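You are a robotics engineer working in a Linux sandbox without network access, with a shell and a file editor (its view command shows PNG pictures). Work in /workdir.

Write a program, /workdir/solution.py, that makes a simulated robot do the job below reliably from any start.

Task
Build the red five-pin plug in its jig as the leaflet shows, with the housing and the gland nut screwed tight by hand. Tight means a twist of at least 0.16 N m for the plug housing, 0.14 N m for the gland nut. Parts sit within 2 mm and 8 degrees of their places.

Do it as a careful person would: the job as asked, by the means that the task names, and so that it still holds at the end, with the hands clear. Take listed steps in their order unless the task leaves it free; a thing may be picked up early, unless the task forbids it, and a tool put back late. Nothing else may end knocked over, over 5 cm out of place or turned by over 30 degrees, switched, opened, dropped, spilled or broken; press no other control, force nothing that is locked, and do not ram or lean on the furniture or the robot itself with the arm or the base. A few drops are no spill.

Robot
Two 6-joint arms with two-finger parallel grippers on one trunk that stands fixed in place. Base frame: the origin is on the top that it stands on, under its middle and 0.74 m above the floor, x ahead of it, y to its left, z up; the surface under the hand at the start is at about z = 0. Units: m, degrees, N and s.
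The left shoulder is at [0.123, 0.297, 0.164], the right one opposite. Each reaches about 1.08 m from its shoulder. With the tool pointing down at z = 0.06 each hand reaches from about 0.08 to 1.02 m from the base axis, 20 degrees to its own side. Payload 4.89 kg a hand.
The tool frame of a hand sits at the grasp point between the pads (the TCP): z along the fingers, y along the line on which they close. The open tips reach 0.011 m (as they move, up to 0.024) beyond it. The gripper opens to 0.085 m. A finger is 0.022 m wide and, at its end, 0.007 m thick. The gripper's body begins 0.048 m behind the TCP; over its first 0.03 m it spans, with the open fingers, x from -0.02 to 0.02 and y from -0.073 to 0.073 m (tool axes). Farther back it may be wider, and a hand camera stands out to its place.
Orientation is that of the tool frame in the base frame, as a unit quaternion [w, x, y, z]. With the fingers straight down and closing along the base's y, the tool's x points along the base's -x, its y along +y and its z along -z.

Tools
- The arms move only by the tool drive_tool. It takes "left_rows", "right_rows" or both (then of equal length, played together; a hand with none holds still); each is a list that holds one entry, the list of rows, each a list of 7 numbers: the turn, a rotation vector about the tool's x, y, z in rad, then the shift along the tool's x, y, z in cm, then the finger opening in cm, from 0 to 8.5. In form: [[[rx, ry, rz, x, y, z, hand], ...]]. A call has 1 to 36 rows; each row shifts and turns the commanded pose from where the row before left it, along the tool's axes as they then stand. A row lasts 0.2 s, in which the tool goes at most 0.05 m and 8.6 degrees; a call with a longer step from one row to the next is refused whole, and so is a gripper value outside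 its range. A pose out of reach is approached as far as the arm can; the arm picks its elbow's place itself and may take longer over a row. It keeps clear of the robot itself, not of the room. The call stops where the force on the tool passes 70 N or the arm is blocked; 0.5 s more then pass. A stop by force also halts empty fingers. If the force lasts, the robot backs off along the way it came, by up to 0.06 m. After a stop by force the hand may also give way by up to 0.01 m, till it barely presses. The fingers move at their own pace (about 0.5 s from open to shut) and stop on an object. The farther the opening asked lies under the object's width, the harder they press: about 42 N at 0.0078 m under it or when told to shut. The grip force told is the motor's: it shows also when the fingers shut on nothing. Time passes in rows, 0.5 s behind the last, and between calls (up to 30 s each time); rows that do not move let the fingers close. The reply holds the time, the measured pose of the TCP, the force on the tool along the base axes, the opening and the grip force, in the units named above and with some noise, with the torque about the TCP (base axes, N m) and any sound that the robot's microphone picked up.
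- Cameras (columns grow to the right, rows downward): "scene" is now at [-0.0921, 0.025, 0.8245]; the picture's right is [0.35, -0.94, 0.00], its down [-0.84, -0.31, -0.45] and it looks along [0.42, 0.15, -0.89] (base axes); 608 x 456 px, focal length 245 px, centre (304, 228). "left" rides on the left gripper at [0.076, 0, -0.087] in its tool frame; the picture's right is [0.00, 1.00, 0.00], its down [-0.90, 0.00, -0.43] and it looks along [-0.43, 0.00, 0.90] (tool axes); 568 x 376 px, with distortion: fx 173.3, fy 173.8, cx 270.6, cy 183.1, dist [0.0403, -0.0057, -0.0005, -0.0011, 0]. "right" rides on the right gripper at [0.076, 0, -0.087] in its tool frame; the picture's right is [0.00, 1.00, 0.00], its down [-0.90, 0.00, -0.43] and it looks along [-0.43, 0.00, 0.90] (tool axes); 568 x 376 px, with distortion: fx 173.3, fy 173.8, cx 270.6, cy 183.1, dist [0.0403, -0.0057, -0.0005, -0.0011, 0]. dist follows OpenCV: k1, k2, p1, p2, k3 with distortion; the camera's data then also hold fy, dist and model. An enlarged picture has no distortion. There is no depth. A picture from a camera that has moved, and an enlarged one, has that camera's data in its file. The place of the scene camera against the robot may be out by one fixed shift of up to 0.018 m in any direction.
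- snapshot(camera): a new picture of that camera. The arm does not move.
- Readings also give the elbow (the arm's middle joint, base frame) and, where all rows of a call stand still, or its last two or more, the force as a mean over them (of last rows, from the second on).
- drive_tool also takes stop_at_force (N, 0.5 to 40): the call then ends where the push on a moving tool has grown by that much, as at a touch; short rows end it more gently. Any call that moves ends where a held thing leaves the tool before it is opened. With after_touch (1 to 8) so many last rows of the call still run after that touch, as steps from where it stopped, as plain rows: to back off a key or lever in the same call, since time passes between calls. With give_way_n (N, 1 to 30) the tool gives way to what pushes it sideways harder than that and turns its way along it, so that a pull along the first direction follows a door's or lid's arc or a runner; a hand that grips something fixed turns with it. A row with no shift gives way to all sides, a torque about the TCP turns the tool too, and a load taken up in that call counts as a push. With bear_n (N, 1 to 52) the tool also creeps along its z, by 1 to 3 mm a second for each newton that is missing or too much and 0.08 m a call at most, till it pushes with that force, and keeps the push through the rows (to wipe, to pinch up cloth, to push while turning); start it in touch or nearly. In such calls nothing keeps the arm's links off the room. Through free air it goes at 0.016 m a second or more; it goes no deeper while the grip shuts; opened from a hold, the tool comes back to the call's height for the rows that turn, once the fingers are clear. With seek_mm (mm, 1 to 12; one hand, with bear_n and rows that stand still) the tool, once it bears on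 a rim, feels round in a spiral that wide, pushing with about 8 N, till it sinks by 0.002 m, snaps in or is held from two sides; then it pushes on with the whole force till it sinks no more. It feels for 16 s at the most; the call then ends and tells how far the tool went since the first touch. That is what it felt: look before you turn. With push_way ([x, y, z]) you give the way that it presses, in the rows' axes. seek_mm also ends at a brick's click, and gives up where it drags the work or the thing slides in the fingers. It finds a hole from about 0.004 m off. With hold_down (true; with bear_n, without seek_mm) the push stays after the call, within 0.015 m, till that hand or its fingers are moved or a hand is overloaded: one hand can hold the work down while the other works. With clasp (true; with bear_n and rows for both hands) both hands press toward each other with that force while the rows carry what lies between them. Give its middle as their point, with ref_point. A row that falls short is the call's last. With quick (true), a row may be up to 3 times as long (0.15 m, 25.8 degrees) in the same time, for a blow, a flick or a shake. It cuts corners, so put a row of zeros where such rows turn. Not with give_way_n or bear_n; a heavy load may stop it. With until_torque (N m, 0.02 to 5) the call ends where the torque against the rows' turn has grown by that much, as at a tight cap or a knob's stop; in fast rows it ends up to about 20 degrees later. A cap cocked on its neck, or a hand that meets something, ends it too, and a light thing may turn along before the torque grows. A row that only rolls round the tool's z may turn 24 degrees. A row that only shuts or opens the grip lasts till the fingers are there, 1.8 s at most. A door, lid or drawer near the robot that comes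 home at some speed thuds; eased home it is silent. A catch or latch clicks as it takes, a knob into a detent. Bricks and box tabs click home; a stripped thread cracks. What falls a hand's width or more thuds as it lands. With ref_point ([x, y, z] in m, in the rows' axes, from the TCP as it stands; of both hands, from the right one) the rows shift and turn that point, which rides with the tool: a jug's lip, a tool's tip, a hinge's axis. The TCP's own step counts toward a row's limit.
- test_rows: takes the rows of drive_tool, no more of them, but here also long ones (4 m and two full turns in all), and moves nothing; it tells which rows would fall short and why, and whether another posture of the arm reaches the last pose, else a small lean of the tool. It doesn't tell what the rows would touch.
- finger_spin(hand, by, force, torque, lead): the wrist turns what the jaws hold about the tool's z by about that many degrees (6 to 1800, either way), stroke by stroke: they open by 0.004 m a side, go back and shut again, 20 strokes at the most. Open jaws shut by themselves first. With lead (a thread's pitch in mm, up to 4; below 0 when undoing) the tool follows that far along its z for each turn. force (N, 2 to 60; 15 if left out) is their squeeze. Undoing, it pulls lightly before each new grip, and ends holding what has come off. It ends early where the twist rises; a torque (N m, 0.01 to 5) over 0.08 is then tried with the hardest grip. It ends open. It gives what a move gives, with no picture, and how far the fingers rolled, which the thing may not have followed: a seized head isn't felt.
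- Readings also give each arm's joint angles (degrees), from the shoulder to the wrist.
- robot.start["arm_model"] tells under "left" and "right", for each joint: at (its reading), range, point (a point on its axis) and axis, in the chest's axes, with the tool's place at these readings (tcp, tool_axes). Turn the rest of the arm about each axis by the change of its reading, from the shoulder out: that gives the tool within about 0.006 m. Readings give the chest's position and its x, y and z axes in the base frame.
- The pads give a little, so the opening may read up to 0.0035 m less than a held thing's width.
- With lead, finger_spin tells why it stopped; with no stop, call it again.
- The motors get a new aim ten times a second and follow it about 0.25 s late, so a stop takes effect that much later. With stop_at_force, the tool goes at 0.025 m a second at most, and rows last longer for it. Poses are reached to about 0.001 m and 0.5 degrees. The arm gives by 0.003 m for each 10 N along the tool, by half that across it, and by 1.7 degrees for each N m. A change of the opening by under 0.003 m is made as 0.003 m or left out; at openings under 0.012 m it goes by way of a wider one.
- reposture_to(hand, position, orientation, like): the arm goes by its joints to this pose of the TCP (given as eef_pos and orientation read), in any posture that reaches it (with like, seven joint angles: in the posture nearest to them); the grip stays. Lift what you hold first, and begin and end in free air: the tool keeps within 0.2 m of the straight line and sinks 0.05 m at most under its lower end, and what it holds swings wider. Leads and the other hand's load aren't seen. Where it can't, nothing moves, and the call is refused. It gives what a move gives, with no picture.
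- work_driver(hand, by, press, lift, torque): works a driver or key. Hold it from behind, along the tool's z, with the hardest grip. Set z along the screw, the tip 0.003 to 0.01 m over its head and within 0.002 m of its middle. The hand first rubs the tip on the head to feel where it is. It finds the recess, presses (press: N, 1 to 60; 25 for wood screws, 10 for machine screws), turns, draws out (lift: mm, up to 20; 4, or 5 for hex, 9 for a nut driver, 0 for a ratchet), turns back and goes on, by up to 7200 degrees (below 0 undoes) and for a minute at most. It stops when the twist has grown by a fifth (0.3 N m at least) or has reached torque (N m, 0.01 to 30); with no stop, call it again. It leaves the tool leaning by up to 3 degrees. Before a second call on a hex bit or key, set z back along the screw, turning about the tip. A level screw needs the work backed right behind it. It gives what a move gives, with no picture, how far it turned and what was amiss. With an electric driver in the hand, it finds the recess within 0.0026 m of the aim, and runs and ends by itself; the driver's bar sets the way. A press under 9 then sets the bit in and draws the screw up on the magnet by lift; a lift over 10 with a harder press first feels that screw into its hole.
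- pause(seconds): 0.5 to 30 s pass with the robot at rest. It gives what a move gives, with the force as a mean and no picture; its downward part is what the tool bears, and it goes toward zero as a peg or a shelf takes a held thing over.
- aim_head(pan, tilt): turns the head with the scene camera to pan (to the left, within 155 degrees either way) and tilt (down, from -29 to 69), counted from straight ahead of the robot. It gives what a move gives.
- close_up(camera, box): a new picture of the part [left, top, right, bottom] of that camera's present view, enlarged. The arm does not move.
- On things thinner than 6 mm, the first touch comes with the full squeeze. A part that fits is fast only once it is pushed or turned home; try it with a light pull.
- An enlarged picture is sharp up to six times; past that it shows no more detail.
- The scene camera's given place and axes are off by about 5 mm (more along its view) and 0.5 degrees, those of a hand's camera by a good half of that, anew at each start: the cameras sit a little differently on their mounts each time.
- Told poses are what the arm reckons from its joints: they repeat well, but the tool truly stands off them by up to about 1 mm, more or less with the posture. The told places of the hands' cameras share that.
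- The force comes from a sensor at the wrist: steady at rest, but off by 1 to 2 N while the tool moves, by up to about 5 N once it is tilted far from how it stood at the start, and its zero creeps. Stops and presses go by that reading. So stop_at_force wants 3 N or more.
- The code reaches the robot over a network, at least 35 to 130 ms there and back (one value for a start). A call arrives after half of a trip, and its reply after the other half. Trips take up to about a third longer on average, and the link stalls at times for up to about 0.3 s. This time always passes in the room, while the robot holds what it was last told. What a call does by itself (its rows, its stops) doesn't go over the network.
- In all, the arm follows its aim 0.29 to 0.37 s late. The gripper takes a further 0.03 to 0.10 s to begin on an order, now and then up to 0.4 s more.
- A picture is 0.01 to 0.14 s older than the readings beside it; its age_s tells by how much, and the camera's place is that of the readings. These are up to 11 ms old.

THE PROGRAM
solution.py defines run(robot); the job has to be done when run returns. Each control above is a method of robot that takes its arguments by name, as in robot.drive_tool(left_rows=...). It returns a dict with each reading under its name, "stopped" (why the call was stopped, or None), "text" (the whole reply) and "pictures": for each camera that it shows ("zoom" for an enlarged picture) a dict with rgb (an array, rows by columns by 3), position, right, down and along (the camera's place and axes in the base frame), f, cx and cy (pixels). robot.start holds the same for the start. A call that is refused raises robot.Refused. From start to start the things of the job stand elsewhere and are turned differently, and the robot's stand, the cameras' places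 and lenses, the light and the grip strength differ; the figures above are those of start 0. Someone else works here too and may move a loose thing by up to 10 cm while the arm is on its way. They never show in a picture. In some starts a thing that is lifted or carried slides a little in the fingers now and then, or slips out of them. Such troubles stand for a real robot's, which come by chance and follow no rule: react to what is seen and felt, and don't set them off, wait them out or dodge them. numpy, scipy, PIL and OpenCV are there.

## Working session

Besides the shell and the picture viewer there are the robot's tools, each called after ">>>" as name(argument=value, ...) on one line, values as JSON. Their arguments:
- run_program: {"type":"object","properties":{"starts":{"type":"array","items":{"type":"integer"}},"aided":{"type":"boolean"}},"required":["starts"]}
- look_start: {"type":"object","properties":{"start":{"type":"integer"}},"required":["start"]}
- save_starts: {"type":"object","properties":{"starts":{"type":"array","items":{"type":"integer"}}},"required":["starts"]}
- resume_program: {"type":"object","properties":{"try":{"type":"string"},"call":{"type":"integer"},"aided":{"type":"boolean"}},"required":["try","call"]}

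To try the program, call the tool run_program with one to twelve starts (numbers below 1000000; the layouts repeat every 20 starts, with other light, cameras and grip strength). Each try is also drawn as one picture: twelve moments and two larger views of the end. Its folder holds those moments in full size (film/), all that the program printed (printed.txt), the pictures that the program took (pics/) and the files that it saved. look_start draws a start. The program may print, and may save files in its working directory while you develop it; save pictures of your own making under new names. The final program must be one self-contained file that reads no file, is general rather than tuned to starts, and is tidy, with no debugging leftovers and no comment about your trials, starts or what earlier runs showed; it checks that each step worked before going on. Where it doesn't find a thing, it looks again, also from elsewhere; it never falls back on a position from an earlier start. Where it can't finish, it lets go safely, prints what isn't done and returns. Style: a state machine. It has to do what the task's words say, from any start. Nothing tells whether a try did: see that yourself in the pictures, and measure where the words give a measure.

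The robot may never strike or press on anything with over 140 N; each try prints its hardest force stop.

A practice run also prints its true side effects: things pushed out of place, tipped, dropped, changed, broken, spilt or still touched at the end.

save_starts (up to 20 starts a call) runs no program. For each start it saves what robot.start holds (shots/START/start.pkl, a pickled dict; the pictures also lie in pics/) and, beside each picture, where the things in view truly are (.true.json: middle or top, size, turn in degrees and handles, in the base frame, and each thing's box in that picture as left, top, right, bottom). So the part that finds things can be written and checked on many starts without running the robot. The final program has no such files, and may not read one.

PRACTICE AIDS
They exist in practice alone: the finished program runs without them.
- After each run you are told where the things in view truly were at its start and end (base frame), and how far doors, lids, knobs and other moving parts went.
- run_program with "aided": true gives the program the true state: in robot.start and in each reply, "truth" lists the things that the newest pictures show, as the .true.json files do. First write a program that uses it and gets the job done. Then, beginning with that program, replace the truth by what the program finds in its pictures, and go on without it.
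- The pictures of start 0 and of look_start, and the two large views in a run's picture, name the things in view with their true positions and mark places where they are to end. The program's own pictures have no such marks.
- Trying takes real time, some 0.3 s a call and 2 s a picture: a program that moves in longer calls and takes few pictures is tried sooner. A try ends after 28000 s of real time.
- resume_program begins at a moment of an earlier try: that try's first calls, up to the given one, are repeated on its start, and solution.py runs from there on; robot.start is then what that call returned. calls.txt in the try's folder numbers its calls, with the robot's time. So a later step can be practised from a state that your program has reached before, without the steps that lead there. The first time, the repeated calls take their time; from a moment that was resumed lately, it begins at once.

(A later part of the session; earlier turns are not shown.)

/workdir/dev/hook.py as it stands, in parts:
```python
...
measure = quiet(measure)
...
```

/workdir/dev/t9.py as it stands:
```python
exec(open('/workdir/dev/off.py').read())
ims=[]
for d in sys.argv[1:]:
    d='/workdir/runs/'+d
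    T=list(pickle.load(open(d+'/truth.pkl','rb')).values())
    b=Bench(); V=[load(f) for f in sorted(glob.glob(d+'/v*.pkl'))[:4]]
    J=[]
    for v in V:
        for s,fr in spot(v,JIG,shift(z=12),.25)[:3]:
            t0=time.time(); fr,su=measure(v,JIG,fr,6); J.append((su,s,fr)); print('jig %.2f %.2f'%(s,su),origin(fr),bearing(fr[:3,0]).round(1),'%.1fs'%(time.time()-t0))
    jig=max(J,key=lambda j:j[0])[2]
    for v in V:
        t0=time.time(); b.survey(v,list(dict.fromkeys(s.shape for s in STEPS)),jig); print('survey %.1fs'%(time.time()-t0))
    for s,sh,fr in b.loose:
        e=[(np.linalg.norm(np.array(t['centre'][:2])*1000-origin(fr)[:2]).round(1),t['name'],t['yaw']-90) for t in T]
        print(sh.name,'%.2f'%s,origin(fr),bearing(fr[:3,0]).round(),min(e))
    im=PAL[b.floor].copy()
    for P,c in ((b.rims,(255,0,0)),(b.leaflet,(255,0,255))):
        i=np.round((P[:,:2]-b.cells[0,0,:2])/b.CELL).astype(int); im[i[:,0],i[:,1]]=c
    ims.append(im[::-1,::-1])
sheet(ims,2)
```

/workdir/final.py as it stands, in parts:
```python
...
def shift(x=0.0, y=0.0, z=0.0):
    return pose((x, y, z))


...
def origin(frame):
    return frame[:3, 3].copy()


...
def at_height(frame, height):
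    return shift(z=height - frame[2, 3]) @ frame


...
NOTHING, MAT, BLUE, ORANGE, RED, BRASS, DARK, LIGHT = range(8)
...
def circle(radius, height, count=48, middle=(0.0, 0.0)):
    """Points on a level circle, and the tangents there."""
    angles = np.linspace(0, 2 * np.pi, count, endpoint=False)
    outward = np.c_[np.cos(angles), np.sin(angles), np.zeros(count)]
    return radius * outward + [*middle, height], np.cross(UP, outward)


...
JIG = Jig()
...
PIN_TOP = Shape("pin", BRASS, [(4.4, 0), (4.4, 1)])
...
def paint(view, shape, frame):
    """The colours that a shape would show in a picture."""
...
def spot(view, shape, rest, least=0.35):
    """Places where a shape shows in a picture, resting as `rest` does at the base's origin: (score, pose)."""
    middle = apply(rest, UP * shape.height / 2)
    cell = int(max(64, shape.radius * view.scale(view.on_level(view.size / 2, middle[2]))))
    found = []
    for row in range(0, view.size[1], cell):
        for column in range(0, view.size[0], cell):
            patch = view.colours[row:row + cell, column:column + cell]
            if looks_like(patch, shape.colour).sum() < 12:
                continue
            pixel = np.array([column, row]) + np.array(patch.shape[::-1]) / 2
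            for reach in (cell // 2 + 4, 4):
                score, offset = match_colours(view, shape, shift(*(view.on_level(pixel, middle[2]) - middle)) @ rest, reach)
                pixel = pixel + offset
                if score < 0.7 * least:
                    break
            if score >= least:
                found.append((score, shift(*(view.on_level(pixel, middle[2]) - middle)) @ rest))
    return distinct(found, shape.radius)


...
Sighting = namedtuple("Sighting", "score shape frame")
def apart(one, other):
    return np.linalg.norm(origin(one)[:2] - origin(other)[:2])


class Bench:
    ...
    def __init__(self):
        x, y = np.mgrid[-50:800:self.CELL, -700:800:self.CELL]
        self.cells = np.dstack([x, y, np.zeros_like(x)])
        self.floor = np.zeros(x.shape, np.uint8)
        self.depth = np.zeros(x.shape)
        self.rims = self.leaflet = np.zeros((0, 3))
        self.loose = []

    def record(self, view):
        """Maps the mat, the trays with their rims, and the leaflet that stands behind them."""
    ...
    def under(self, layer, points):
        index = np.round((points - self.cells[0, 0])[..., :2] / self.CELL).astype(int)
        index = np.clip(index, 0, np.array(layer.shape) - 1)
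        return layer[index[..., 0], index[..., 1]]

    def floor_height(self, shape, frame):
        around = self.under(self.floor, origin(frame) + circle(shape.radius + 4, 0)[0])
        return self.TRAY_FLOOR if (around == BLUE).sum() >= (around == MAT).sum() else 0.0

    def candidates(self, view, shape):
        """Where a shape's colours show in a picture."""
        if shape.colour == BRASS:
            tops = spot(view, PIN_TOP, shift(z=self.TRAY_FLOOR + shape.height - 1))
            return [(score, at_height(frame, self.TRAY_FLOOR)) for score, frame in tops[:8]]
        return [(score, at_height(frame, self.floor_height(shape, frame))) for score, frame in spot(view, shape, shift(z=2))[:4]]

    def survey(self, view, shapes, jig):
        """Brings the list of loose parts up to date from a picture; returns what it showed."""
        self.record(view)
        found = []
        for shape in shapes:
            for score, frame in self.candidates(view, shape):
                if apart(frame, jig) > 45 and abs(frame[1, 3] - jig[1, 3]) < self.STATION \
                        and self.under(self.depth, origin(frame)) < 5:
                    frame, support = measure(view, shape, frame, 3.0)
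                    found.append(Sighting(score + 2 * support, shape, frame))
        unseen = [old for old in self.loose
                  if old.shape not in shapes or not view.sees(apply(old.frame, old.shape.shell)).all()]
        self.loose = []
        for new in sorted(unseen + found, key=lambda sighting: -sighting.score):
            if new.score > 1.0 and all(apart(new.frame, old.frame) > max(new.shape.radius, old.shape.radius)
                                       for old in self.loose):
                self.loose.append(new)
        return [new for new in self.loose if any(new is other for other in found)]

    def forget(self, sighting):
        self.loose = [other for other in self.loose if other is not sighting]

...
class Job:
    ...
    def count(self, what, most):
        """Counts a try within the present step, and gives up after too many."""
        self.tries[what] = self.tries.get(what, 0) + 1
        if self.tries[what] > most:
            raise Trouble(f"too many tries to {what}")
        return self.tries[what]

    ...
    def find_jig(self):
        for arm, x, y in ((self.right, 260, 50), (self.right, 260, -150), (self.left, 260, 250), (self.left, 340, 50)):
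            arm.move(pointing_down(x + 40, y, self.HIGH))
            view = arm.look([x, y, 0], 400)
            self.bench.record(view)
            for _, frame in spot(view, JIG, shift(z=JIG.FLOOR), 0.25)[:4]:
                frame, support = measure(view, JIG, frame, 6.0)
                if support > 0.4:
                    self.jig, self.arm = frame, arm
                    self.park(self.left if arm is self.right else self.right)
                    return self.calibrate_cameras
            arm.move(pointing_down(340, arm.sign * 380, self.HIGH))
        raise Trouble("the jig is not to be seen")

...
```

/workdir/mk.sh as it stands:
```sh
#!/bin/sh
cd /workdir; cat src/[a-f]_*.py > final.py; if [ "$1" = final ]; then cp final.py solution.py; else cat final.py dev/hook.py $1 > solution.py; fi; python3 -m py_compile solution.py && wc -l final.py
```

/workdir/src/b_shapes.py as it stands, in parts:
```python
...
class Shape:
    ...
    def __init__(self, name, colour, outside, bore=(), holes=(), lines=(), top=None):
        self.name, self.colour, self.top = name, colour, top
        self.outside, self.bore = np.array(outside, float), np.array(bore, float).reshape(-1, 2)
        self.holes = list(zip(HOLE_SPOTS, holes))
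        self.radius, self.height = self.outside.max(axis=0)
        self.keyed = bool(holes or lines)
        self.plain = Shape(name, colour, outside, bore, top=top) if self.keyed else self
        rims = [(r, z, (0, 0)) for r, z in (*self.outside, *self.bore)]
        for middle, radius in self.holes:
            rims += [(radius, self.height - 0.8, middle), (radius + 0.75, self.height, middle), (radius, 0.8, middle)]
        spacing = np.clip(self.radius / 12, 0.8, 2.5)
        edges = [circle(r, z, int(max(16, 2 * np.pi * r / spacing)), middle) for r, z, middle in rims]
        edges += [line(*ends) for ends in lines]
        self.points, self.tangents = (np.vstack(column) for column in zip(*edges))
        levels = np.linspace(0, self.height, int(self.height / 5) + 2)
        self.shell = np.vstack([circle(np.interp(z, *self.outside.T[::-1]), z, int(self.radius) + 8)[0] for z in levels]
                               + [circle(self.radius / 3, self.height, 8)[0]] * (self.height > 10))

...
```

View /workdir/v.png

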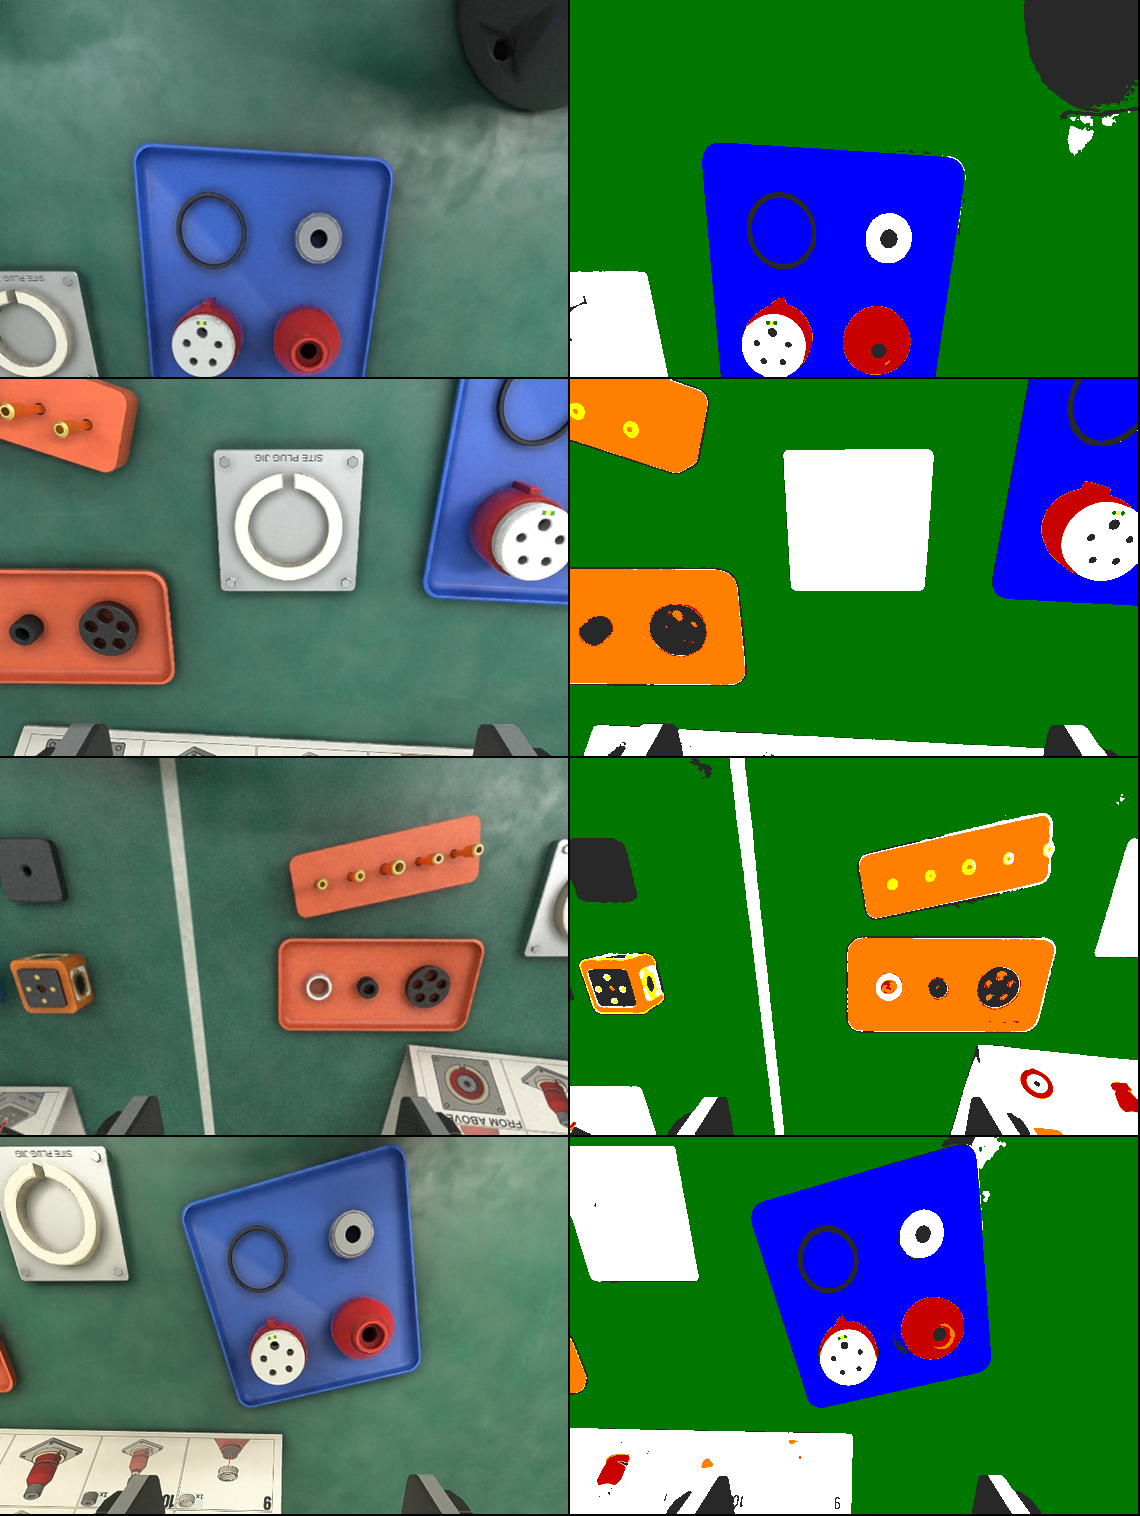

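```bash
cd /workdir; sed -i 's/\* (self.height > 10))/* int(self.height > 10))/' src/b_shapes.py; wc -l src/*; python3 dev/t9.py 014_start13 014_start3
```

```text
  127 src/a_base.py
  138 src/b_shapes.py
  292 src/c_vision.py
  132 src/d_arm.py
   80 src/e_bench.py
  410 src/f_job.py
 1179 total
jig 0.68 0.27 [492.66 210.16  12.  ] -1.1 0.5s
jig 0.48 0.31 [484.67 -10.65  12.  ] 88.3 0.4s
jig 0.42 0.28 [481.73  40.35  12.  ] -104.3 0.4s
jig 0.98 0.76 [250.23  -3.71  12.  ] -179.7 0.4s
jig 0.66 0.30 [492.36 186.63  12.  ] -5.9 0.4s
jig 0.55 0.26 [486.59  43.97  12.  ] 174.6 0.4s
jig 0.83 0.39 [ 504.42 -625.66   12.  ] -41.4 0.3s
jig 0.46 0.42 [ 455.64 -109.6    12.  ] -96.2 0.3s
jig 0.44 0.38 [486.81  19.51  12.  ] -135.4 0.3s
jig 0.98 0.70 [249.63  -0.31  12.  ] 180.0 0.4s
jig 0.65 0.25 [481.98 242.64  12.  ] -139.6 0.3s
jig 0.46 0.33 [ 496.24 -133.81   12.  ] -173.1 0.4s
survey 2.2s
survey 2.6s
survey 2.2s
survey 2.6s
clamp ring 2.47 [ 334.   -260.47    4.  ] 0.0 (np.float64(1.8), 'clamp ring', -180.0)
housing 2.26 [188.43 245.2    4.  ] 0.0 (np.float64(2.4), 'plug housing', -167.0)
thin pin 2.15 [ 234.96 -267.34    4.  ] 0.0 (np.float64(1.7), 'thin pin', -168.0)
shroud 2.14 [210.58 162.5    4.  ] -167.0 (np.float64(3.0), 'plug shroud', -167.0)
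cable seal 2.06 [ 333.99 -208.8     4.  ] 0.0 (np.float64(1.6), 'cable seal', -180.0)
earth pin 1.92 [ 222.89 -209.35    4.  ] 0.0 (np.float64(0.7), 'pin holder', -168.0)
retainer 1.92 [ 334.05 -144.3     4.  ] -180.0 (np.float64(1.2), 'pin retainer', -180.0)
thin pin 1.85 [ 211.88 -149.5     4.  ] 0.0 (np.float64(2.7), 'thin pin', -168.0)
thin pin 1.47 [423.32 -91.3    4.  ] 0.0 (np.float64(103.4), 'pin retainer', -180.0)
thin pin 1.46 [ 478.99 -382.79    4.  ] 0.0 (np.float64(187.9), 'clamp ring', -180.0)
earth pin 1.36 [204.09 128.96   4.  ] 0.0 (np.float64(36.4), 'plug shroud', -167.0)
earth pin 1.21 [ 478.11 -336.62    4.  ] 0.0 (np.float64(161.4), 'clamp ring', -180.0)
thin pin 1.18 [ 161.77 -383.06    4.  ] 0.0 (np.float64(135.5), 'thin pin', -168.0)
gland nut 1.18 [ 510.93 -199.99    0.  ] 0.0 (np.float64(175.9), 'gland tray', -180.0)
jig 0.97 0.67 [200.9  101.27  12.  ] -179.8 0.4s
jig 0.50 0.23 [470.46 252.46  12.  ] -81.8 0.5s
jig 0.49 0.31 [470.45  60.79  12.  ] 89.3 0.4s
jig 0.99 0.71 [200.25 100.65  12.  ] -179.8 0.5s
jig 0.44 0.35 [471.71 -30.15  12.  ] 179.7 0.4s
jig 0.39 0.27 [474.66 192.64  12.  ] 175.3 0.4s
jig 0.55 0.35 [487.22  20.6   12.  ] 48.2 0.3s
jig 0.51 0.39 [466.46 -74.17  12.  ] -1.6 0.4s
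jig 0.49 0.36 [ 455.95 -524.21   12.  ] -123.7 0.4s
jig 0.83 0.53 [202.15 101.01  12.  ] 179.9 0.4s
jig 0.62 0.25 [487.41 248.32  12.  ] 41.5 0.3s
jig 0.41 0.19 [237.53 107.6   12.  ] -54.3 0.4s
survey 1.8s
survey 3.0s
survey 2.0s
survey 2.0s
gland nut 2.71 [213.99 361.21   4.  ] 0.0 (np.float64(0.2), 'gland nut', -167.0)
gasket 2.58 [234.05 277.     4.  ] 0.0 (np.float64(1.4), 'gasket', -167.0)
clamp ring 2.43 [ 324.95 -164.38    4.  ] 0.0 (np.float64(4.6), 'clamp ring', -178.0)
shroud 2.28 [316.76 296.15   4.  ] -166.0 (np.float64(2.1), 'plug shroud', -167.0)
housing 2.26 [294.21 377.42   4.  ] 0.0 (np.float64(0.9), 'plug housing', -167.0)
cable seal 2.11 [ 322.78 -111.69    4.  ] 0.0 (np.float64(4.1), 'cable seal', -178.0)
retainer 1.76 [320.1  -45.68   4.  ] -178.0 (np.float64(4.2), 'pin retainer', -178.0)
earth pin 1.36 [417.55 -69.62   4.  ] 0.0 (np.float64(104.1), 'gland tray', -178.0)
earth pin 1.33 [ 476.07 -122.84    4.  ] 0.0 (np.float64(157.6), 'cable seal', -178.0)
thin pin 1.32 [ 478.32 -305.21    4.  ] 0.0 (np.float64(212.7), 'clamp ring', -178.0)
earth pin 1.19 [393.41 196.56   4.  ] 0.0 (np.float64(125.9), 'plug shroud', -167.0)
earth pin 1.09 [ 452.94 -262.44    4.  ] 0.0 (np.float64(165.8), 'clamp ring', -178.0)
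earth pin 1.08 [ 476.52 -222.5     4.  ] 0.0 (np.float64(166.9), 'clamp ring', -178.0)
earth pin 1.08 [ 385.32 -111.96    4.  ] 0.0 (np.float64(66.3), 'cable seal', -178.0)
clamp ring 1.07 [309.57 327.1    4.  ] 0.0 (np.float64(32.6), 'plug shroud', -167.0)
```

View /workdir/v.png

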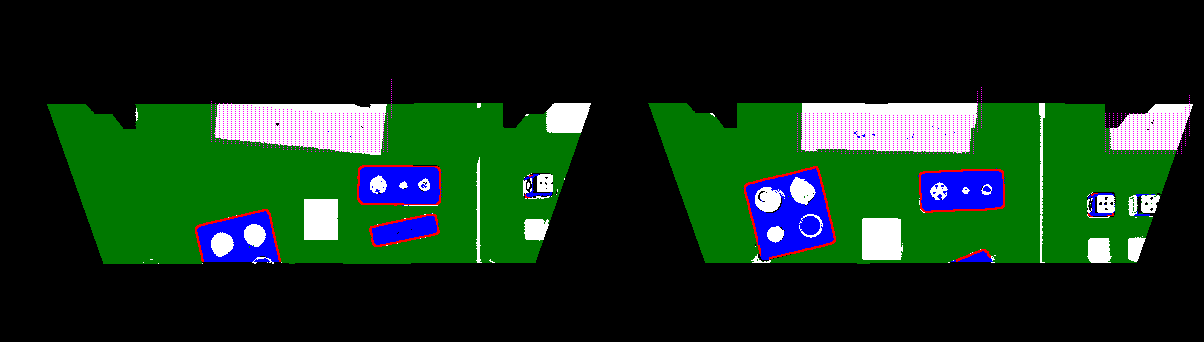

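```bash
cd /workdir; cat > dev/sub.py <<'E'
def sub(f,a,b):
    f='/workdir/src/'+f
    import glob; f=glob.glob(f+'*')[0]
    s=open(f).read(); assert s.count(a)==1,(f,a,s.count(a)); open(f,'w').write(s.replace(a,b))
def cut(f,a,b,new):
    import glob; f=glob.glob('/workdir/src/'+f+'*')[0]
    s=open(f).read(); assert s.count(a)==1,(f,a,s.count(a)); i=s.index(a); j=s.index(b,i+1) if b else len(s); open(f,'w').write(s[:i]+new+s[j:])
E
python3 - <<'E'
exec(open('/workdir/dev/sub.py').read())
sub('c','''cell = int(max(64, shape.radius * view''','''cell = int(max(20, 1.5 * shape.radius * view''')
cut('e','    def candidates','        unseen =','''    def candidates(self, view, shape, jig):
        """Where a shape's colours show on this station's work top."""
        if shape.colour == BRASS:
            found = [(score, at_height(frame, self.TRAY_FLOOR))
                     for score, frame in spot(view, PIN_TOP, shift(z=self.TRAY_FLOOR + shape.height - 1))
                     if (self.under(self.floor, origin(frame) + circle(12, 0)[0]) == BLUE).mean() > 0.3]
        else:
            found = [(score, at_height(frame, self.floor_height(shape, frame))) for score, frame in spot(view, shape, shift(z=2))]
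        return [(score, frame) for score, frame in found if apart(frame, jig) > 45
                and abs(frame[1, 3] - jig[1, 3]) < self.STATION and self.under(self.depth, origin(frame)) < 5][:7]

    def survey(self, view, shapes, jig):
        """Brings the list of loose parts up to date from a picture; returns what it showed."""
        self.record(view)
        found = []
        for shape in shapes:
            for score, frame in self.candidates(view, shape, jig):
                frame, support = measure(view, shape, frame, 3.0)
                found.append(Sighting(score + 2 * support, shape, frame))
''')
sub('e','new.score > 1.0','new.score > 1.35')
sub('f','''spot(view, JIG, shift(z=JIG.FLOOR), 0.25)[:4]''','''spot(view, JIG, shift(z=JIG.FLOOR), 0.7)[:4]''')
sub('f','''support > 0.4:
                    self.jig''','''support > 0.5:
                    self.jig''')
E
python3 dev/t9.py 014_start13 | grep -v jig; ./mk.sh
```

```text
survey 3.6s
survey 7.1s
survey 8.6s
survey 7.3s
clamp ring 2.47 [ 334.   -260.47    4.  ] 0.0 (np.float64(1.8), 'clamp ring', -180.0)
housing 2.26 [188.43 245.2    4.  ] 0.0 (np.float64(2.4), 'plug housing', -167.0)
thin pin 2.15 [ 234.96 -267.34    4.  ] 0.0 (np.float64(1.7), 'thin pin', -168.0)
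shroud 2.14 [210.58 162.5    4.  ] -167.0 (np.float64(3.0), 'plug shroud', -167.0)
cable seal 2.06 [ 333.99 -208.8     4.  ] 0.0 (np.float64(1.6), 'cable seal', -180.0)
thin pin 2.05 [ 228.95 -238.36    4.  ] 0.0 (np.float64(1.6), 'thin pin', -168.0)
earth pin 1.92 [ 222.89 -209.35    4.  ] 0.0 (np.float64(0.7), 'pin holder', -168.0)
retainer 1.92 [ 334.05 -144.3     4.  ] -180.0 (np.float64(1.2), 'pin retainer', -180.0)
thin pin 1.89 [ 217.28 -179.95    4.  ] 0.0 (np.float64(1.1), 'thin pin', -168.0)
thin pin 1.84 [ 211.88 -149.5     4.  ] 0.0 (np.float64(2.7), 'thin pin', -168.0)
thin pin 1.50 [233.93 140.24   4.  ] 0.0 (np.float64(35.1), 'plug shroud', -167.0)
clamp ring 1.48 [223.12 190.12   4.  ] 0.0 (np.float64(28.8), 'plug shroud', -167.0)
earth pin 1.40 [204.16 128.96   4.  ] 0.0 (np.float64(36.4), 'plug shroud', -167.0)
1181 final.py
```

```bash
cd /workdir; python3 - <<'E'
exec(open('/workdir/dev/sub.py').read())
cut('e','        self.loose = []\n        for new','    def forget','''        self.loose, shown, taken = [], [], np.zeros(view.colours.shape, bool)
        for new in sorted(unseen + found, key=lambda sighting: -sighting.score):
            if new.score < 1.35 or any(apart(new.frame, old.frame) < max(new.shape.radius, old.shape.radius)
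                                       for old in self.loose):
                continue
            if any(new is other for other in found):
                body = paint(view, new.shape, new.frame) > 0
                if (body & taken).sum() > 0.5 * body.sum():
                    continue
                taken |= body
                shown.append(new)
            self.loose.append(new)
        return shown

''')
E
./mk.sh
```

```text
1188 final.py
```

>>> run_program(starts=[2], aided=true)

```text
start 2: the program ran to its end; ended at 556 s after 268 calls; force stops 0; side effects: none; picture: runs/018_start2/film.png
truly, at the start (base frame, m): plug shroud middle [0.292, 0.161, 0.031], turned -63.0 degrees; pin retainer middle [0.358, -0.177, 0.01], turned -92.0 degrees; gasket middle [0.218, 0.124, 0.007], turned -63.0 degrees; cable seal middle [0.355, -0.242, 0.013], turned -92.0 degrees; clamp ring middle [0.354, -0.294, 0.01], turned -92.0 degrees; thick earth pin middle [0.202, -0.145, 0.038], turned -78.0 degrees; plug housing middle [0.253, 0.236, 0.036], turned -63.0 degrees; gland nut middle [0.178, 0.202, 0.017], turned -63.0 degrees; five-pin plug leaflet middle [0.579, -0.029, 0.133], turned -92.0 degrees; tower leaflet middle [0.614, -0.78, 0.133], turned -90.0 degrees
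truly, at the end (base frame, m): plug shroud middle [0.298, 0.0, 0.039], turned -92.0 degrees; pin retainer middle [0.3, -0.001, 0.071], turned -91.0 degrees; gasket middle [0.3, -0.001, 0.052], turned -64.0 degrees; cable seal middle [0.355, -0.242, 0.013], turned -92.0 degrees; clamp ring middle [0.354, -0.294, 0.01], turned -92.0 degrees; thick earth pin middle [0.287, 0.0, 0.05], turned -34.0 degrees; plug housing middle [0.3, 0.0, 0.087], turned -66.0 degrees; gland nut middle [0.178, 0.202, 0.017], turned -63.0 degrees; pin holder middle [0.202, -0.145, 0.014], turned -78.0 degrees; housing tray middle [0.236, 0.181, 0.007], turned -63.0 degrees; five-pin plug leaflet middle [0.579, -0.029, 0.133], turned -92.0 degrees; gland tray middle [0.356, -0.232, 0.007], turned -92.0 degrees; scorched tier middle [0.38, -0.54, 0.021], turned -90.0 degrees; tower lid middle [0.275, -0.54, 0.007], turned -90.0 degrees; socket tier middle [0.38, -0.64, 0.021], turned -90.0 degrees; charger tier middle [0.275, -0.64, 0.015], turned -90.0 degrees
truly, parts that move: way bar (green end pushed in: it drives in; red: o slides from -5 (shut) to 5 (open) mm: 5 at the start, 5 to 5 on the way, 5 at the end
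housing: holds a twist of 0.10 N m
housing: holds a twist of 0.13 N m
housing: holds a twist of 0.01 N m
housing: holds a twist of 0.04 N m
Stopped: too many tries to tighten it. Not done: housing, cable seal, clamp ring, gland nut.
real 1198 s, pictures 51
```

```bash
cd /workdir; grep -v TRUE runs/018_start2/log.txt | cut -c1-190 | awk 'NR<=135'
```

```text
RAISE_HANDS [shroud] real 0 cpu 1
   #1 2s drive l [629.5  33.7 379.7] gap 85.1 F [0.0, 0.5, -0.7] Tz 0.0  
   #2 3s drive r [ 652.7 -427.8  380.1] gap 85.1 F [1.2, 1.0, 0.2] Tz 0.0  
   #3 6s drive r [ 340.2 -380.6  380.5] gap 85.1 F [1.5, 0.4, 0.3] Tz -0.01  
   #4 10s drive l [339.4 379.3 379.8] gap 85.1 F [0.2, 0.0, -0.1] Tz 0.0  
FIND_JIG [shroud] real 13 cpu 1
   #5 13s drive r [299.3  50.3 380.1] gap 85.1 F [0.0, 0.2, 0.3] Tz 0.01  
   picture p001 at [260  50   0]
   #7 16s drive l [340.  381.2 330.2] gap 85.1 F [0.3, 1.2, 0.1] Tz 0.01  
CALIBRATE_CAMERAS [shroud] real 23 cpu 2
   #8 19s drive r [299.2   1.2 130.6] gap 85.1 F [0.3, 0.3, 0.9] Tz -0.01  
   #10 20s drive r [299.4   1.3  95.8] gap 85.1 F [1.7, -0.1, 1.1] Tz 0.0  
   picture p002 at [299.7   1.1  18. ]
   #13 24s drive r [299.4   1.3  95.8] gap 85.1 F [0.9, -0.2, 0.4] Tz 0.0  
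   picture p003 at [299.7   1.1  18. ]
   #16 26s drive r [318.3  53.   96. ] gap 85.1 F [0.3, -0.5, 0.2] Tz 0.01  
   picture p004 at [299.7   1.1  18. ]
   #19 30s drive r [317.9 -50.5  95.5] gap 85.1 F [0.8, 0.5, 1.1] Tz -0.01  
   picture p005 at [299.7   1.1  18. ]
   #22 32s drive r [299.5   1.1  95.7] gap 85.1 F [1.1, 0.3, 0.4] Tz 0.0  
   picture p006 at [299.7   1.1  18. ]
   #25 36s drive r [299.8   1.2  96.2] gap 85.1 F [-0.9, -1.9, 0.0] Tz -0.14  
   picture p007 at [299.7   1.1  18. ]
      mount [0.49, -0.62, 4.06, 0.22, -0.26, -0.15] [300.    0.   11.9] yaw -179.9 tilt 0.0 misfit 0.10
   #28 43s drive r [ 459.6 -169.6  311. ] gap 85.1 F [0.6, 1.6, 0.0] Tz 0.01  
   picture p008 at [ 410. -170.    0.]
      seen clamp ring 2.53 [ 352.5 -295.     4. ] yaw 0.0 tilt 0.0
      seen cable seal 2.00 [ 354.4 -243.     4. ] yaw 0.0 tilt 0.0
      seen retainer 1.71 [ 356.6 -177.6    4. ] yaw 177.8 tilt 0.0
   #31 52s drive r [ 259.7 -170.7  310.3] gap 85.1 F [1.2, 0.7, 0.3] Tz 0.0  
   picture p009 at [ 210. -170.    0.]
      seen clamp ring 2.46 [ 353.  -294.3    4. ] yaw 0.0 tilt 0.0
      seen cable seal 2.10 [ 354.6 -242.3    4. ] yaw 0.0 tilt 0.0
      seen thin pin 2.09 [ 202.3 -144.8    4. ] yaw 0.0 tilt 0.0
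      seen thin pin 2.03 [ 206.5 -174.6    4. ] yaw 0.0 tilt 0.0
      seen thin pin 1.98 [ 193.7 -115.6    4. ] yaw 0.0 tilt 0.0
      seen thin pin 1.97 [188.5 -87.5   4. ] yaw 0.0 tilt 0.0
      seen thin pin 1.93 [ 213.1 -203.6    4. ] yaw 0.0 tilt 0.0
      seen earth pin 1.38 [ 332.  -282.4    4. ] yaw 0.0 tilt 0.0
CALIBRATE_CAMERAS [shroud] real 97 cpu 16
   #33 59s drive r [ 340.2 -380.2  330.5] gap 85.1 F [-0.2, 0.0, -0.2] Tz 0.01  
   #34 64s drive l [299.6   0.1 130.4] gap 85.1 F [-0.1, 0.6, 0.2] Tz 0.02  
   #36 66s drive l [299.9  -0.1  95. ] gap 85.1 F [0.3, 1.4, -0.6] Tz 0.03  
   picture p010 at [300.    0.   17.9]
   #39 69s drive l [300.   -0.1  95. ] gap 85.1 F [-0.1, 0.6, 0.2] Tz 0.02  
   picture p011 at [300.    0.   17.9]
   #42 70s drive l [318.4  51.2  94.5] gap 85.1 F [0.1, 0.6, 0.3] Tz -0.02  
   picture p012 at [300.    0.   17.9]
   #45 75s drive l [318.6 -51.7  94.5] gap 85.1 F [0.6, 0.8, -0.4] Tz 0.0  
   picture p013 at [300.    0.   17.9]
   #48 77s drive l [300.3  -0.6  94.7] gap 85.1 F [0.2, 0.1, -0.1] Tz 0.01  
   picture p014 at [300.    0.   17.9]
   #51 81s drive l [300.    0.5  94.9] gap 85.1 F [-0.1, 0.4, -0.7] Tz 0.05  
   picture p015 at [300.    0.   17.9]
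      mount [0.53, 1.48, -3.34, 0.34, 0.27, 0.37] [300.2  -0.3  11.8] yaw 179.9 tilt 0.0 misfit 0.12
   #54 89s drive l [459.9 259.2 310. ] gap 85.1 F [-0.9, 0.6, 0.0] Tz 0.01  
   picture p016 at [410.2 259.7   0. ]
      seen gland nut 1.76 [294.9 148.9   4. ] yaw 0.0 tilt 0.0
   #57 95s drive l [259.5 259.3 309.6] gap 85.1 F [0.1, 0.7, 0.2] Tz -0.01  
   picture p017 at [210.2 259.7   0. ]
      seen gland nut 2.71 [176.5 201.6   4. ] yaw 0.0 tilt 0.0
      seen gasket 2.43 [215.8 123.8   4. ] yaw 0.0 tilt 0.0
      seen housing 2.30 [251.6 236.2   4. ] yaw 0.0 tilt 0.0
      seen shroud 1.83 [292.7 161.6   4. ] yaw -153.3 tilt 0.0
SEARCH [shroud] real 176 cpu 27
APPROACH [shroud] real 176 cpu 27
      plan left heading 0 lean 0
   #60 103s drive l [292.1 161.8 106.8] gap 85.1 F [0.2, 0.7, 0.6] Tz 0.03  
   picture p018 at [292.7 161.6  30.5]
      seen shroud 1.97 [294.2 161.6   4. ] yaw -153.2 tilt 0.0
PICK [shroud] real 188 cpu 28
   #62 106s drive l [294.3 162.1 106.7] gap 70.4 F [0.2, 0.3, 0.5] Tz 0.03  
   #63 109s drive l [293.5 161.8  52. ] gap 70.4 F [0.1, 0.9, 0.4] Tz 0.02  
   #64 111s drive l [293.5 161.7  52.3] gap 55.7 F [0.4, 0.9, 0.5] Tz 0.02  
CARRY [shroud] real 199 cpu 28
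   #66 114s drive l [299.7  -0.4 133.4] gap 55.7 F [-0.2, 1.3, -0.7] Tz 0.01  
LINE_UP [shroud] real 206 cpu 28
   picture p019 at [299.9  -0.4  83.2]
      fit shroud [3, 1.5, 0, 0, 0, 4] moved [ 0.9 -0.6  0. ] -> [300.6  -1.1  85.4] yaw 180.0 tilt 0.1 support 0.64
      fit shroud [6, 1.5, 8, 3, 12, 4] moved [ 0.5 -0.5  0.2] -> [300.3  -0.9  85.6] yaw 180.0 tilt 0.2 support 0.68
      fit jig [2, 2, 0, 0, 0, 0] moved [-0.5 -0.   0. ] -> [299.6  -0.3  11.8] yaw 179.9 tilt 0.0 support 0.64
INSERT [shroud] real 209 cpu 30
   #68 118s drive l [298.8   0.5  78.6] gap 55.7 F [0.0, 1.5, 0.1] Tz 0.01  
   #69 121s drive l [299.3   0.3  60.3] gap 55.7 F [0.5, 1.0, 0.6] Tz 0.01 stopped in row 11 (left hand): the force on the tool changed by as much as was asked; the commanded pose now lies o
   #70 122s drive l [299.2   0.3  60.8] gap 55.7 F [2.3, 0.5, -1.8] Tz 0.01  
RELEASE [shroud] real 224 cpu 30
   #71 123s drive l [299.3   0.3  60.7] gap 68.9 F [0.1, 0.7, 0.2] Tz -0.01  
   #72 125s drive l [298.9   0.6 110. ] gap 68.9 F [-0.2, 0.7, -0.1] Tz 0.0  
INSPECT [shroud] real 226 cpu 30
   #73 127s drive l [300.   -0.1 109.6] gap 84.7 F [-0.1, 0.7, -0.1] Tz 0.0  
   picture p020 at [300.2  -0.3  48.9]
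      fit shroud [1.5, 1.5, 0, 0, 0, 4] moved [-0.   0.2 -0. ] -> [300.2  -0.2  11.8] yaw -179.7 tilt 0.0 support 0.58
>> shroud: fitted
SEARCH [gasket] real 230 cpu 30
APPROACH [gasket] real 230 cpu 30
      plan left heading 0 lean 0
   #76 130s drive l [215.5 148.9  99.7] gap 84.7 F [0.4, 0.4, 0.7] Tz 0.01  
   picture p021 at [215.8 123.8   6.8]
      seen gasket 2.11 [217.7 123.9   4. ] yaw 0.0 tilt 0.0
PICK [gasket] real 235 cpu 31
   #78 132s drive l [217.4 149.2  99.5] gap 19.6 F [-0.4, 1.2, -0.1] Tz 0.01  
   #79 136s drive l [217.7 148.9  30.6] gap 19.6 F [0.1, 0.4, 0.4] Tz 0.01  
   #80 137s drive l [217.7 148.9  30.6] gap 5.5 F [0.1, 0.2, 0.1] Tz 0.02  
CARRY [gasket] real 246 cpu 31
   #82 140s drive l [299.8  24.7 111.8] gap 5.5 F [-0.1, 1.0, 0.3] Tz 0.03  
LINE_UP [gasket] real 254 cpu 31
   picture p022 at [299.9  -0.5  79.9]
      fit gasket [3, 1.5, 0, 0, 0, 0] moved [ 1.7 -0.9  0. ] -> [301.4  -1.5  84.8] yaw -0.1 tilt 0.1 support 0.45
      fit gasket [6, 1.5, 8, 3, 12, 0] moved [ 1.2 -1.   1.1] -> [300.9  -1.6  85.9] yaw -0.1 tilt 1.5 support 0.56
      fit shroud [2, 2, 0, 0, 0, 0] moved [-0.1 -0.4  0. ] -> [300.1  -0.6  11.8] yaw -179.7 tilt 0.0 support 0.57
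INSERT [gasket] real 256 cpu 32
   #84 143s drive l [299.2  25.5  95.9] gap 5.5 F [-0.3, 0.5, 0.3] Tz 0.0  
   #85 144s drive l [299.3  25.4  89.7] gap 5.5 F [0.1, 0.5, 1.2] Tz 0.01 stopped in row 6 (left hand): the force on the tool changed by as much as was asked; the commanded pose now lies on 
   #86 146s drive l [299.1  25.5  90.4] gap 5.5 F [0.3, 0.9, 0.8] Tz 0.0  
RELEASE [gasket] real 268 cpu 32
   #87 147s drive l [298.6  25.   90.4] gap 14.7 F [-0.2, 0.9, 0.0] Tz -0.02  
   #88 148s drive l [298.7  25.1 115.3] gap 14.7 F [-0.4, 1.3, -0.9] Tz 0.0  
INSPECT [gasket] real 272 cpu 32
   #89 149s drive l [300.   -0.6 109.4] gap 85.1 F [-0.4, 0.5, -0.1] Tz 0.0  
   picture p023 at [300.2  -0.2  52.6]
      fit gasket [1.5, 1.5, 0, 0, 0, 0] moved [ 0.1 -0.5  0. ] -> [300.3  -0.7  48.8] yaw -179.7 tilt 0.0 support 0.63
>> gasket: fitted
SEARCH [earth pin] real 275 cpu 32
APPROACH [earth pin] real 275 cpu 32
   #91 154s drive l [339.9 379.6 330.1] gap 85.1 F [-0.2, 0.7, -0.1] Tz 0.01  
      plan right heading 0 lean 0
   #93 158s drive r [ 331.8 -282.7  121.5] gap 85.1 F [0.9, 0.1, 0.6] Tz 0.0  
   picture p024 at [ 332.  -282.4   37.5]
SEARCH [earth pin] real 290 cpu 33
   #96 162s drive r [ 382.1 -282.1  310.4] gap 85.1 F [0.9, 0.9, 0.4] Tz 0.01  
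   picture p025 at [ 332.  -282.4    0. ]
      seen clamp ring 2.37 [ 352.8 -294.5    4. ] yaw 0.0 tilt 0.0
      seen cable seal 1.99 [ 354.6 -242.4    4. ] yaw 0.0 tilt 0.0
      seen retainer 1.91 [ 356.6 -177.4    4. ] yaw 178.4 tilt 0.0
   #99 168s drive r [ 459.9 -170.1  310.2] gap 85.1 F [0.3, 0.5, 0.4] Tz -0.01  
```

```bash
cd /workdir; grep -v TRUE runs/018_start2/log.txt | cut -c1-250 | grep -n "" | sed -n '/APPROACH \[housing/,$p' | head -75
```

```text
368:APPROACH [housing] real 697 cpu 64
369:   #216 368s drive r [ 339.8 -380.9  330.5] gap 85.1 F [0.0, 1.2, 0.1] Tz -0.01  
370:      plan left heading 0 lean 0
371:   #218 372s drive l [250.9 236.8 116.6] gap 85.1 F [0.0, 0.6, 0.6] Tz -0.01  
372:   picture p050 at [251.6 236.2  35.5]
373:      seen housing 2.20 [253.  236.1   4. ] yaw 0.0 tilt 0.0
374:PICK [housing] real 710 cpu 64
375:   #220 374s drive l [252.5 236.9 116.7] gap 71.3 F [-0.3, 1.2, 0.7] Tz 0.0  
376:   #221 378s drive l [252.6 236.7  41.4] gap 71.3 F [-0.3, 1.2, 0.1] Tz 0.0  
377:   #222 380s drive l [252.7 236.7  41.6] gap 56.3 F [-0.2, 1.2, 0.1] Tz 0.0  
378:CARRY [housing] real 723 cpu 64
379:   #224 384s drive l [299.7   0.1 139.5] gap 56.3 F [-0.4, 1.5, -1.6] Tz 0.0  
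380:LINE_UP [housing] real 733 cpu 64
381:   picture p051 at [299.8   0.  110.4]
382:      fit housing [3, 1.5, 0, 0, 0, 0] moved [ 1.1 -0.2 -0. ] -> [300.7  -0.  101.7] yaw -0.1 tilt 0.1 support 0.48
383:      fit housing [6, 1.5, 8, 3, 12, 0] moved [ 1.  -0.2  0.2] -> [300.6  -0.  101.9] yaw -0.1 tilt 0.4 support 0.54
384:      fit shroud [2, 2, 0, 0, 0, 0] moved [-1.1 -0.2  0. ] -> [299.   -0.4  11.8] yaw -179.7 tilt 0.0 support 0.51
385:INSERT [housing] real 736 cpu 65
386:   #226 387s drive l [296.7   0.3 124.4] gap 56.3 F [-0.2, 0.9, -0.1] Tz 0.01  
387:   #227 390s drive l [298.1  -0.3  99.7] gap 56.3 F [1.0, 0.7, 0.8] Tz 0.01 stopped in row 15 (left hand): the force on the tool changed by as much as was asked; the commanded pose now lies on the row's line, as far along as the tool got 
388:   #228 392s drive l [297.2   0.2 100. ] gap 56.3 F [2.2, -1.2, -1.7] Tz 0.01  
389:RELEASE [housing] real 755 cpu 65
390:   #229 393s drive l [296.7   0.5 100.9] gap 69.5 F [0.2, 0.2, -0.2] Tz 0.0  
391:   #230 394s drive l [296.6   0.7 163. ] gap 69.5 F [-0.4, 1.1, -0.6] Tz -0.01  
392:SCREW [housing] real 760 cpu 65
393:   #231 395s drive l [297.8  -0.3 162.9] gap 69.5 F [-0.3, 1.0, -0.4] Tz 0.01  
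394:   #232 399s drive l [297.9   0.1  99.2] gap 69.5 F [0.0, 0.7, 0.2] Tz 0.0  
395:   #233 419s finge l [300.5  -0.5  96.7] gap 70.4 F [-0.1, 1.4, -0.3] Tz 0.02  ['fingers rolled: 360.0', 'strokes: 3']
396:   #234 448s finge l [300.2  -0.7  94. ] gap 70.4 F [0.0, 1.1, -0.5] Tz 0.0  ['fingers rolled: 360.0', 'strokes: 3']
397:   #235 469s finge l [300.7  -0.2  94.8] gap 70.4 F [-0.4, 1.1, -1.2] Tz 0.0 the twist at the wrist rose to the torque asked for ['fingers rolled: 1.0', 'strokes: 2']
398:   #236 470s drive l [299.   -0.4  94.7] gap 70.4 F [0.3, 0.9, -0.7] Tz 0.02  
399:   #237 472s drive l [299.   -0.3  95. ] gap 56.3 F [0.3, 1.5, -0.4] Tz 0.01  
400:   #238 473s drive l [299.   -0.3  95. ] gap 56.3 F [0.2, 1.3, -0.3] Tz 0.01  
401:   #239 475s drive l [299.1  -0.5  95. ] gap 56.3 F [-0.1, 0.5, 0.0] Tz 0.11 stopped in row 9 (left hand): the torque grew by the amount asked; the commanded pose is now the measured one 
402:   #240 476s drive l [299.1  -0.5  95. ] gap 69.5 F [0.0, 0.6, -0.1] Tz 0.03  
403:   #241 478s drive l [298.8  -0.1 163.1] gap 69.5 F [-0.5, 0.9, -0.9] Tz 0.0  
404:>> housing: holds a twist of 0.10 N m
405:SCREW [housing] real 1009 cpu 66
406:   #242 479s drive l [298.8  -0.1 163. ] gap 69.5 F [-0.2, 1.0, -0.9] Tz 0.01  
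407:   #243 483s drive l [299.   -0.2  98.4] gap 69.5 F [-0.4, 0.7, 0.8] Tz 0.02  
408:   #244 495s finge l [298.8  -0.2  99. ] gap 71.3 F [0.2, 1.4, -0.6] Tz 0.01 the twist at the wrist rose to the torque asked for ['fingers rolled: 1.0', 'strokes: 2']
409:   #245 496s drive l [298.9  -0.4  99. ] gap 71.3 F [-0.4, 0.8, -0.4] Tz 0.01  
410:   #246 498s drive l [298.9  -0.2  99.2] gap 56.3 F [0.2, 1.5, -0.1] Tz 0.0  
411:   #247 499s drive l [298.9  -0.2  99.2] gap 56.3 F [0.0, 1.5, -0.1] Tz 0.0  
412:   #248 501s drive l [299.3  -0.4  99.1] gap 56.3 F [-0.3, 1.2, -0.5] Tz 0.13 stopped in row 9 (left hand): the torque grew by the amount asked; the commanded pose is now the measured one 
413:   #249 502s drive l [299.3  -0.4  99.1] gap 69.5 F [-0.4, 0.7, -0.5] Tz 0.03  
414:   #250 504s drive l [299.3  -0.5 162.5] gap 69.5 F [-0.3, 1.0, -1.3] Tz 0.01  
415:>> housing: holds a twist of 0.13 N m
416:SCREW [housing] real 1080 cpu 66
417:   #251 505s drive l [299.4  -0.6 162.6] gap 69.5 F [-0.1, 1.0, -1.2] Tz -0.01  
418:   #252 509s drive l [299.4  -0.6  98.7] gap 69.5 F [0.2, 1.2, -0.3] Tz 0.0  
419:   #253 521s finge l [299.6  -0.2  99. ] gap 70.4 F [-0.7, 1.0, -0.7] Tz -0.01 the twist at the wrist rose to the torque asked for ['fingers rolled: 1.0', 'strokes: 2']
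420:   #254 522s drive l [298.7  -1.4  99. ] gap 70.4 F [-0.1, 1.0, 0.0] Tz 0.01  
421:   #255 524s drive l [298.7  -0.7  99.4] gap 56.8 F [0.4, 1.0, -0.2] Tz 0.01  
422:   #256 525s drive l [298.7  -0.7  99.3] gap 56.8 F [0.0, 1.0, -0.4] Tz 0.01  
423:   #257 527s drive l [298.9  -0.6  99.3] gap 56.3 F [0.7, 1.5, -0.1] Tz 0.02 stopped in row 9 (left hand): the torque grew by the amount asked; the commanded pose is now the measured one 
424:   #258 528s drive l [299.   -0.6  99.3] gap 69.5 F [0.4, 1.1, -0.6] Tz 0.02  
425:   #259 530s drive l [299.   -0.6 162.7] gap 69.5 F [-0.4, 1.1, -1.2] Tz 0.0  
426:>> housing: holds a twist of 0.01 N m
427:SCREW [housing] real 1142 cpu 66
428:   #260 531s drive l [299.1  -0.7 162.7] gap 69.5 F [-0.6, 0.7, -1.0] Tz 0.01  
429:   #261 535s drive l [299.1  -0.7  99. ] gap 69.5 F [0.1, 1.5, -0.1] Tz 0.02  
430:   #262 547s finge l [299.6  -0.3  99.4] gap 70.0 F [-0.8, 0.8, -0.3] Tz 0.01 the twist at the wrist rose to the torque asked for ['fingers rolled: 0.0', 'strokes: 2']
431:   #263 548s drive l [299.   -0.5  99.5] gap 70.4 F [-0.1, 0.8, 0.0] Tz 0.03  
432:   #264 550s drive l [299.3  -0.4  99.7] gap 56.3 F [-0.5, 1.5, -0.2] Tz 0.02  
433:   #265 551s drive l [299.3  -0.4  99.6] gap 56.3 F [-0.4, 1.1, 0.0] Tz 0.02  
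434:   #266 554s drive l [299.6  -0.6  99.6] gap 56.3 F [-0.7, 0.9, -0.6] Tz 0.06 stopped in row 9 (left hand): the torque grew by the amount asked; the commanded pose is now the measured one 
435:   #267 555s drive l [299.6  -0.6  99.6] gap 69.5 F [-0.3, 1.0, -0.5] Tz 0.02  
436:   #268 556s drive l [299.3  -0.3 163. ] gap 69.5 F [0.0, 0.7, -1.0] Tz 0.02  
437:>> housing: holds a twist of 0.04 N m
438:SCREW [housing] real 1198 cpu 66
439:GIVE_UP [housing] real 1198 cpu 66
440:>> Stopped: too many tries to tighten it. Not done: housing, cable seal, clamp ring, gland nut.
```

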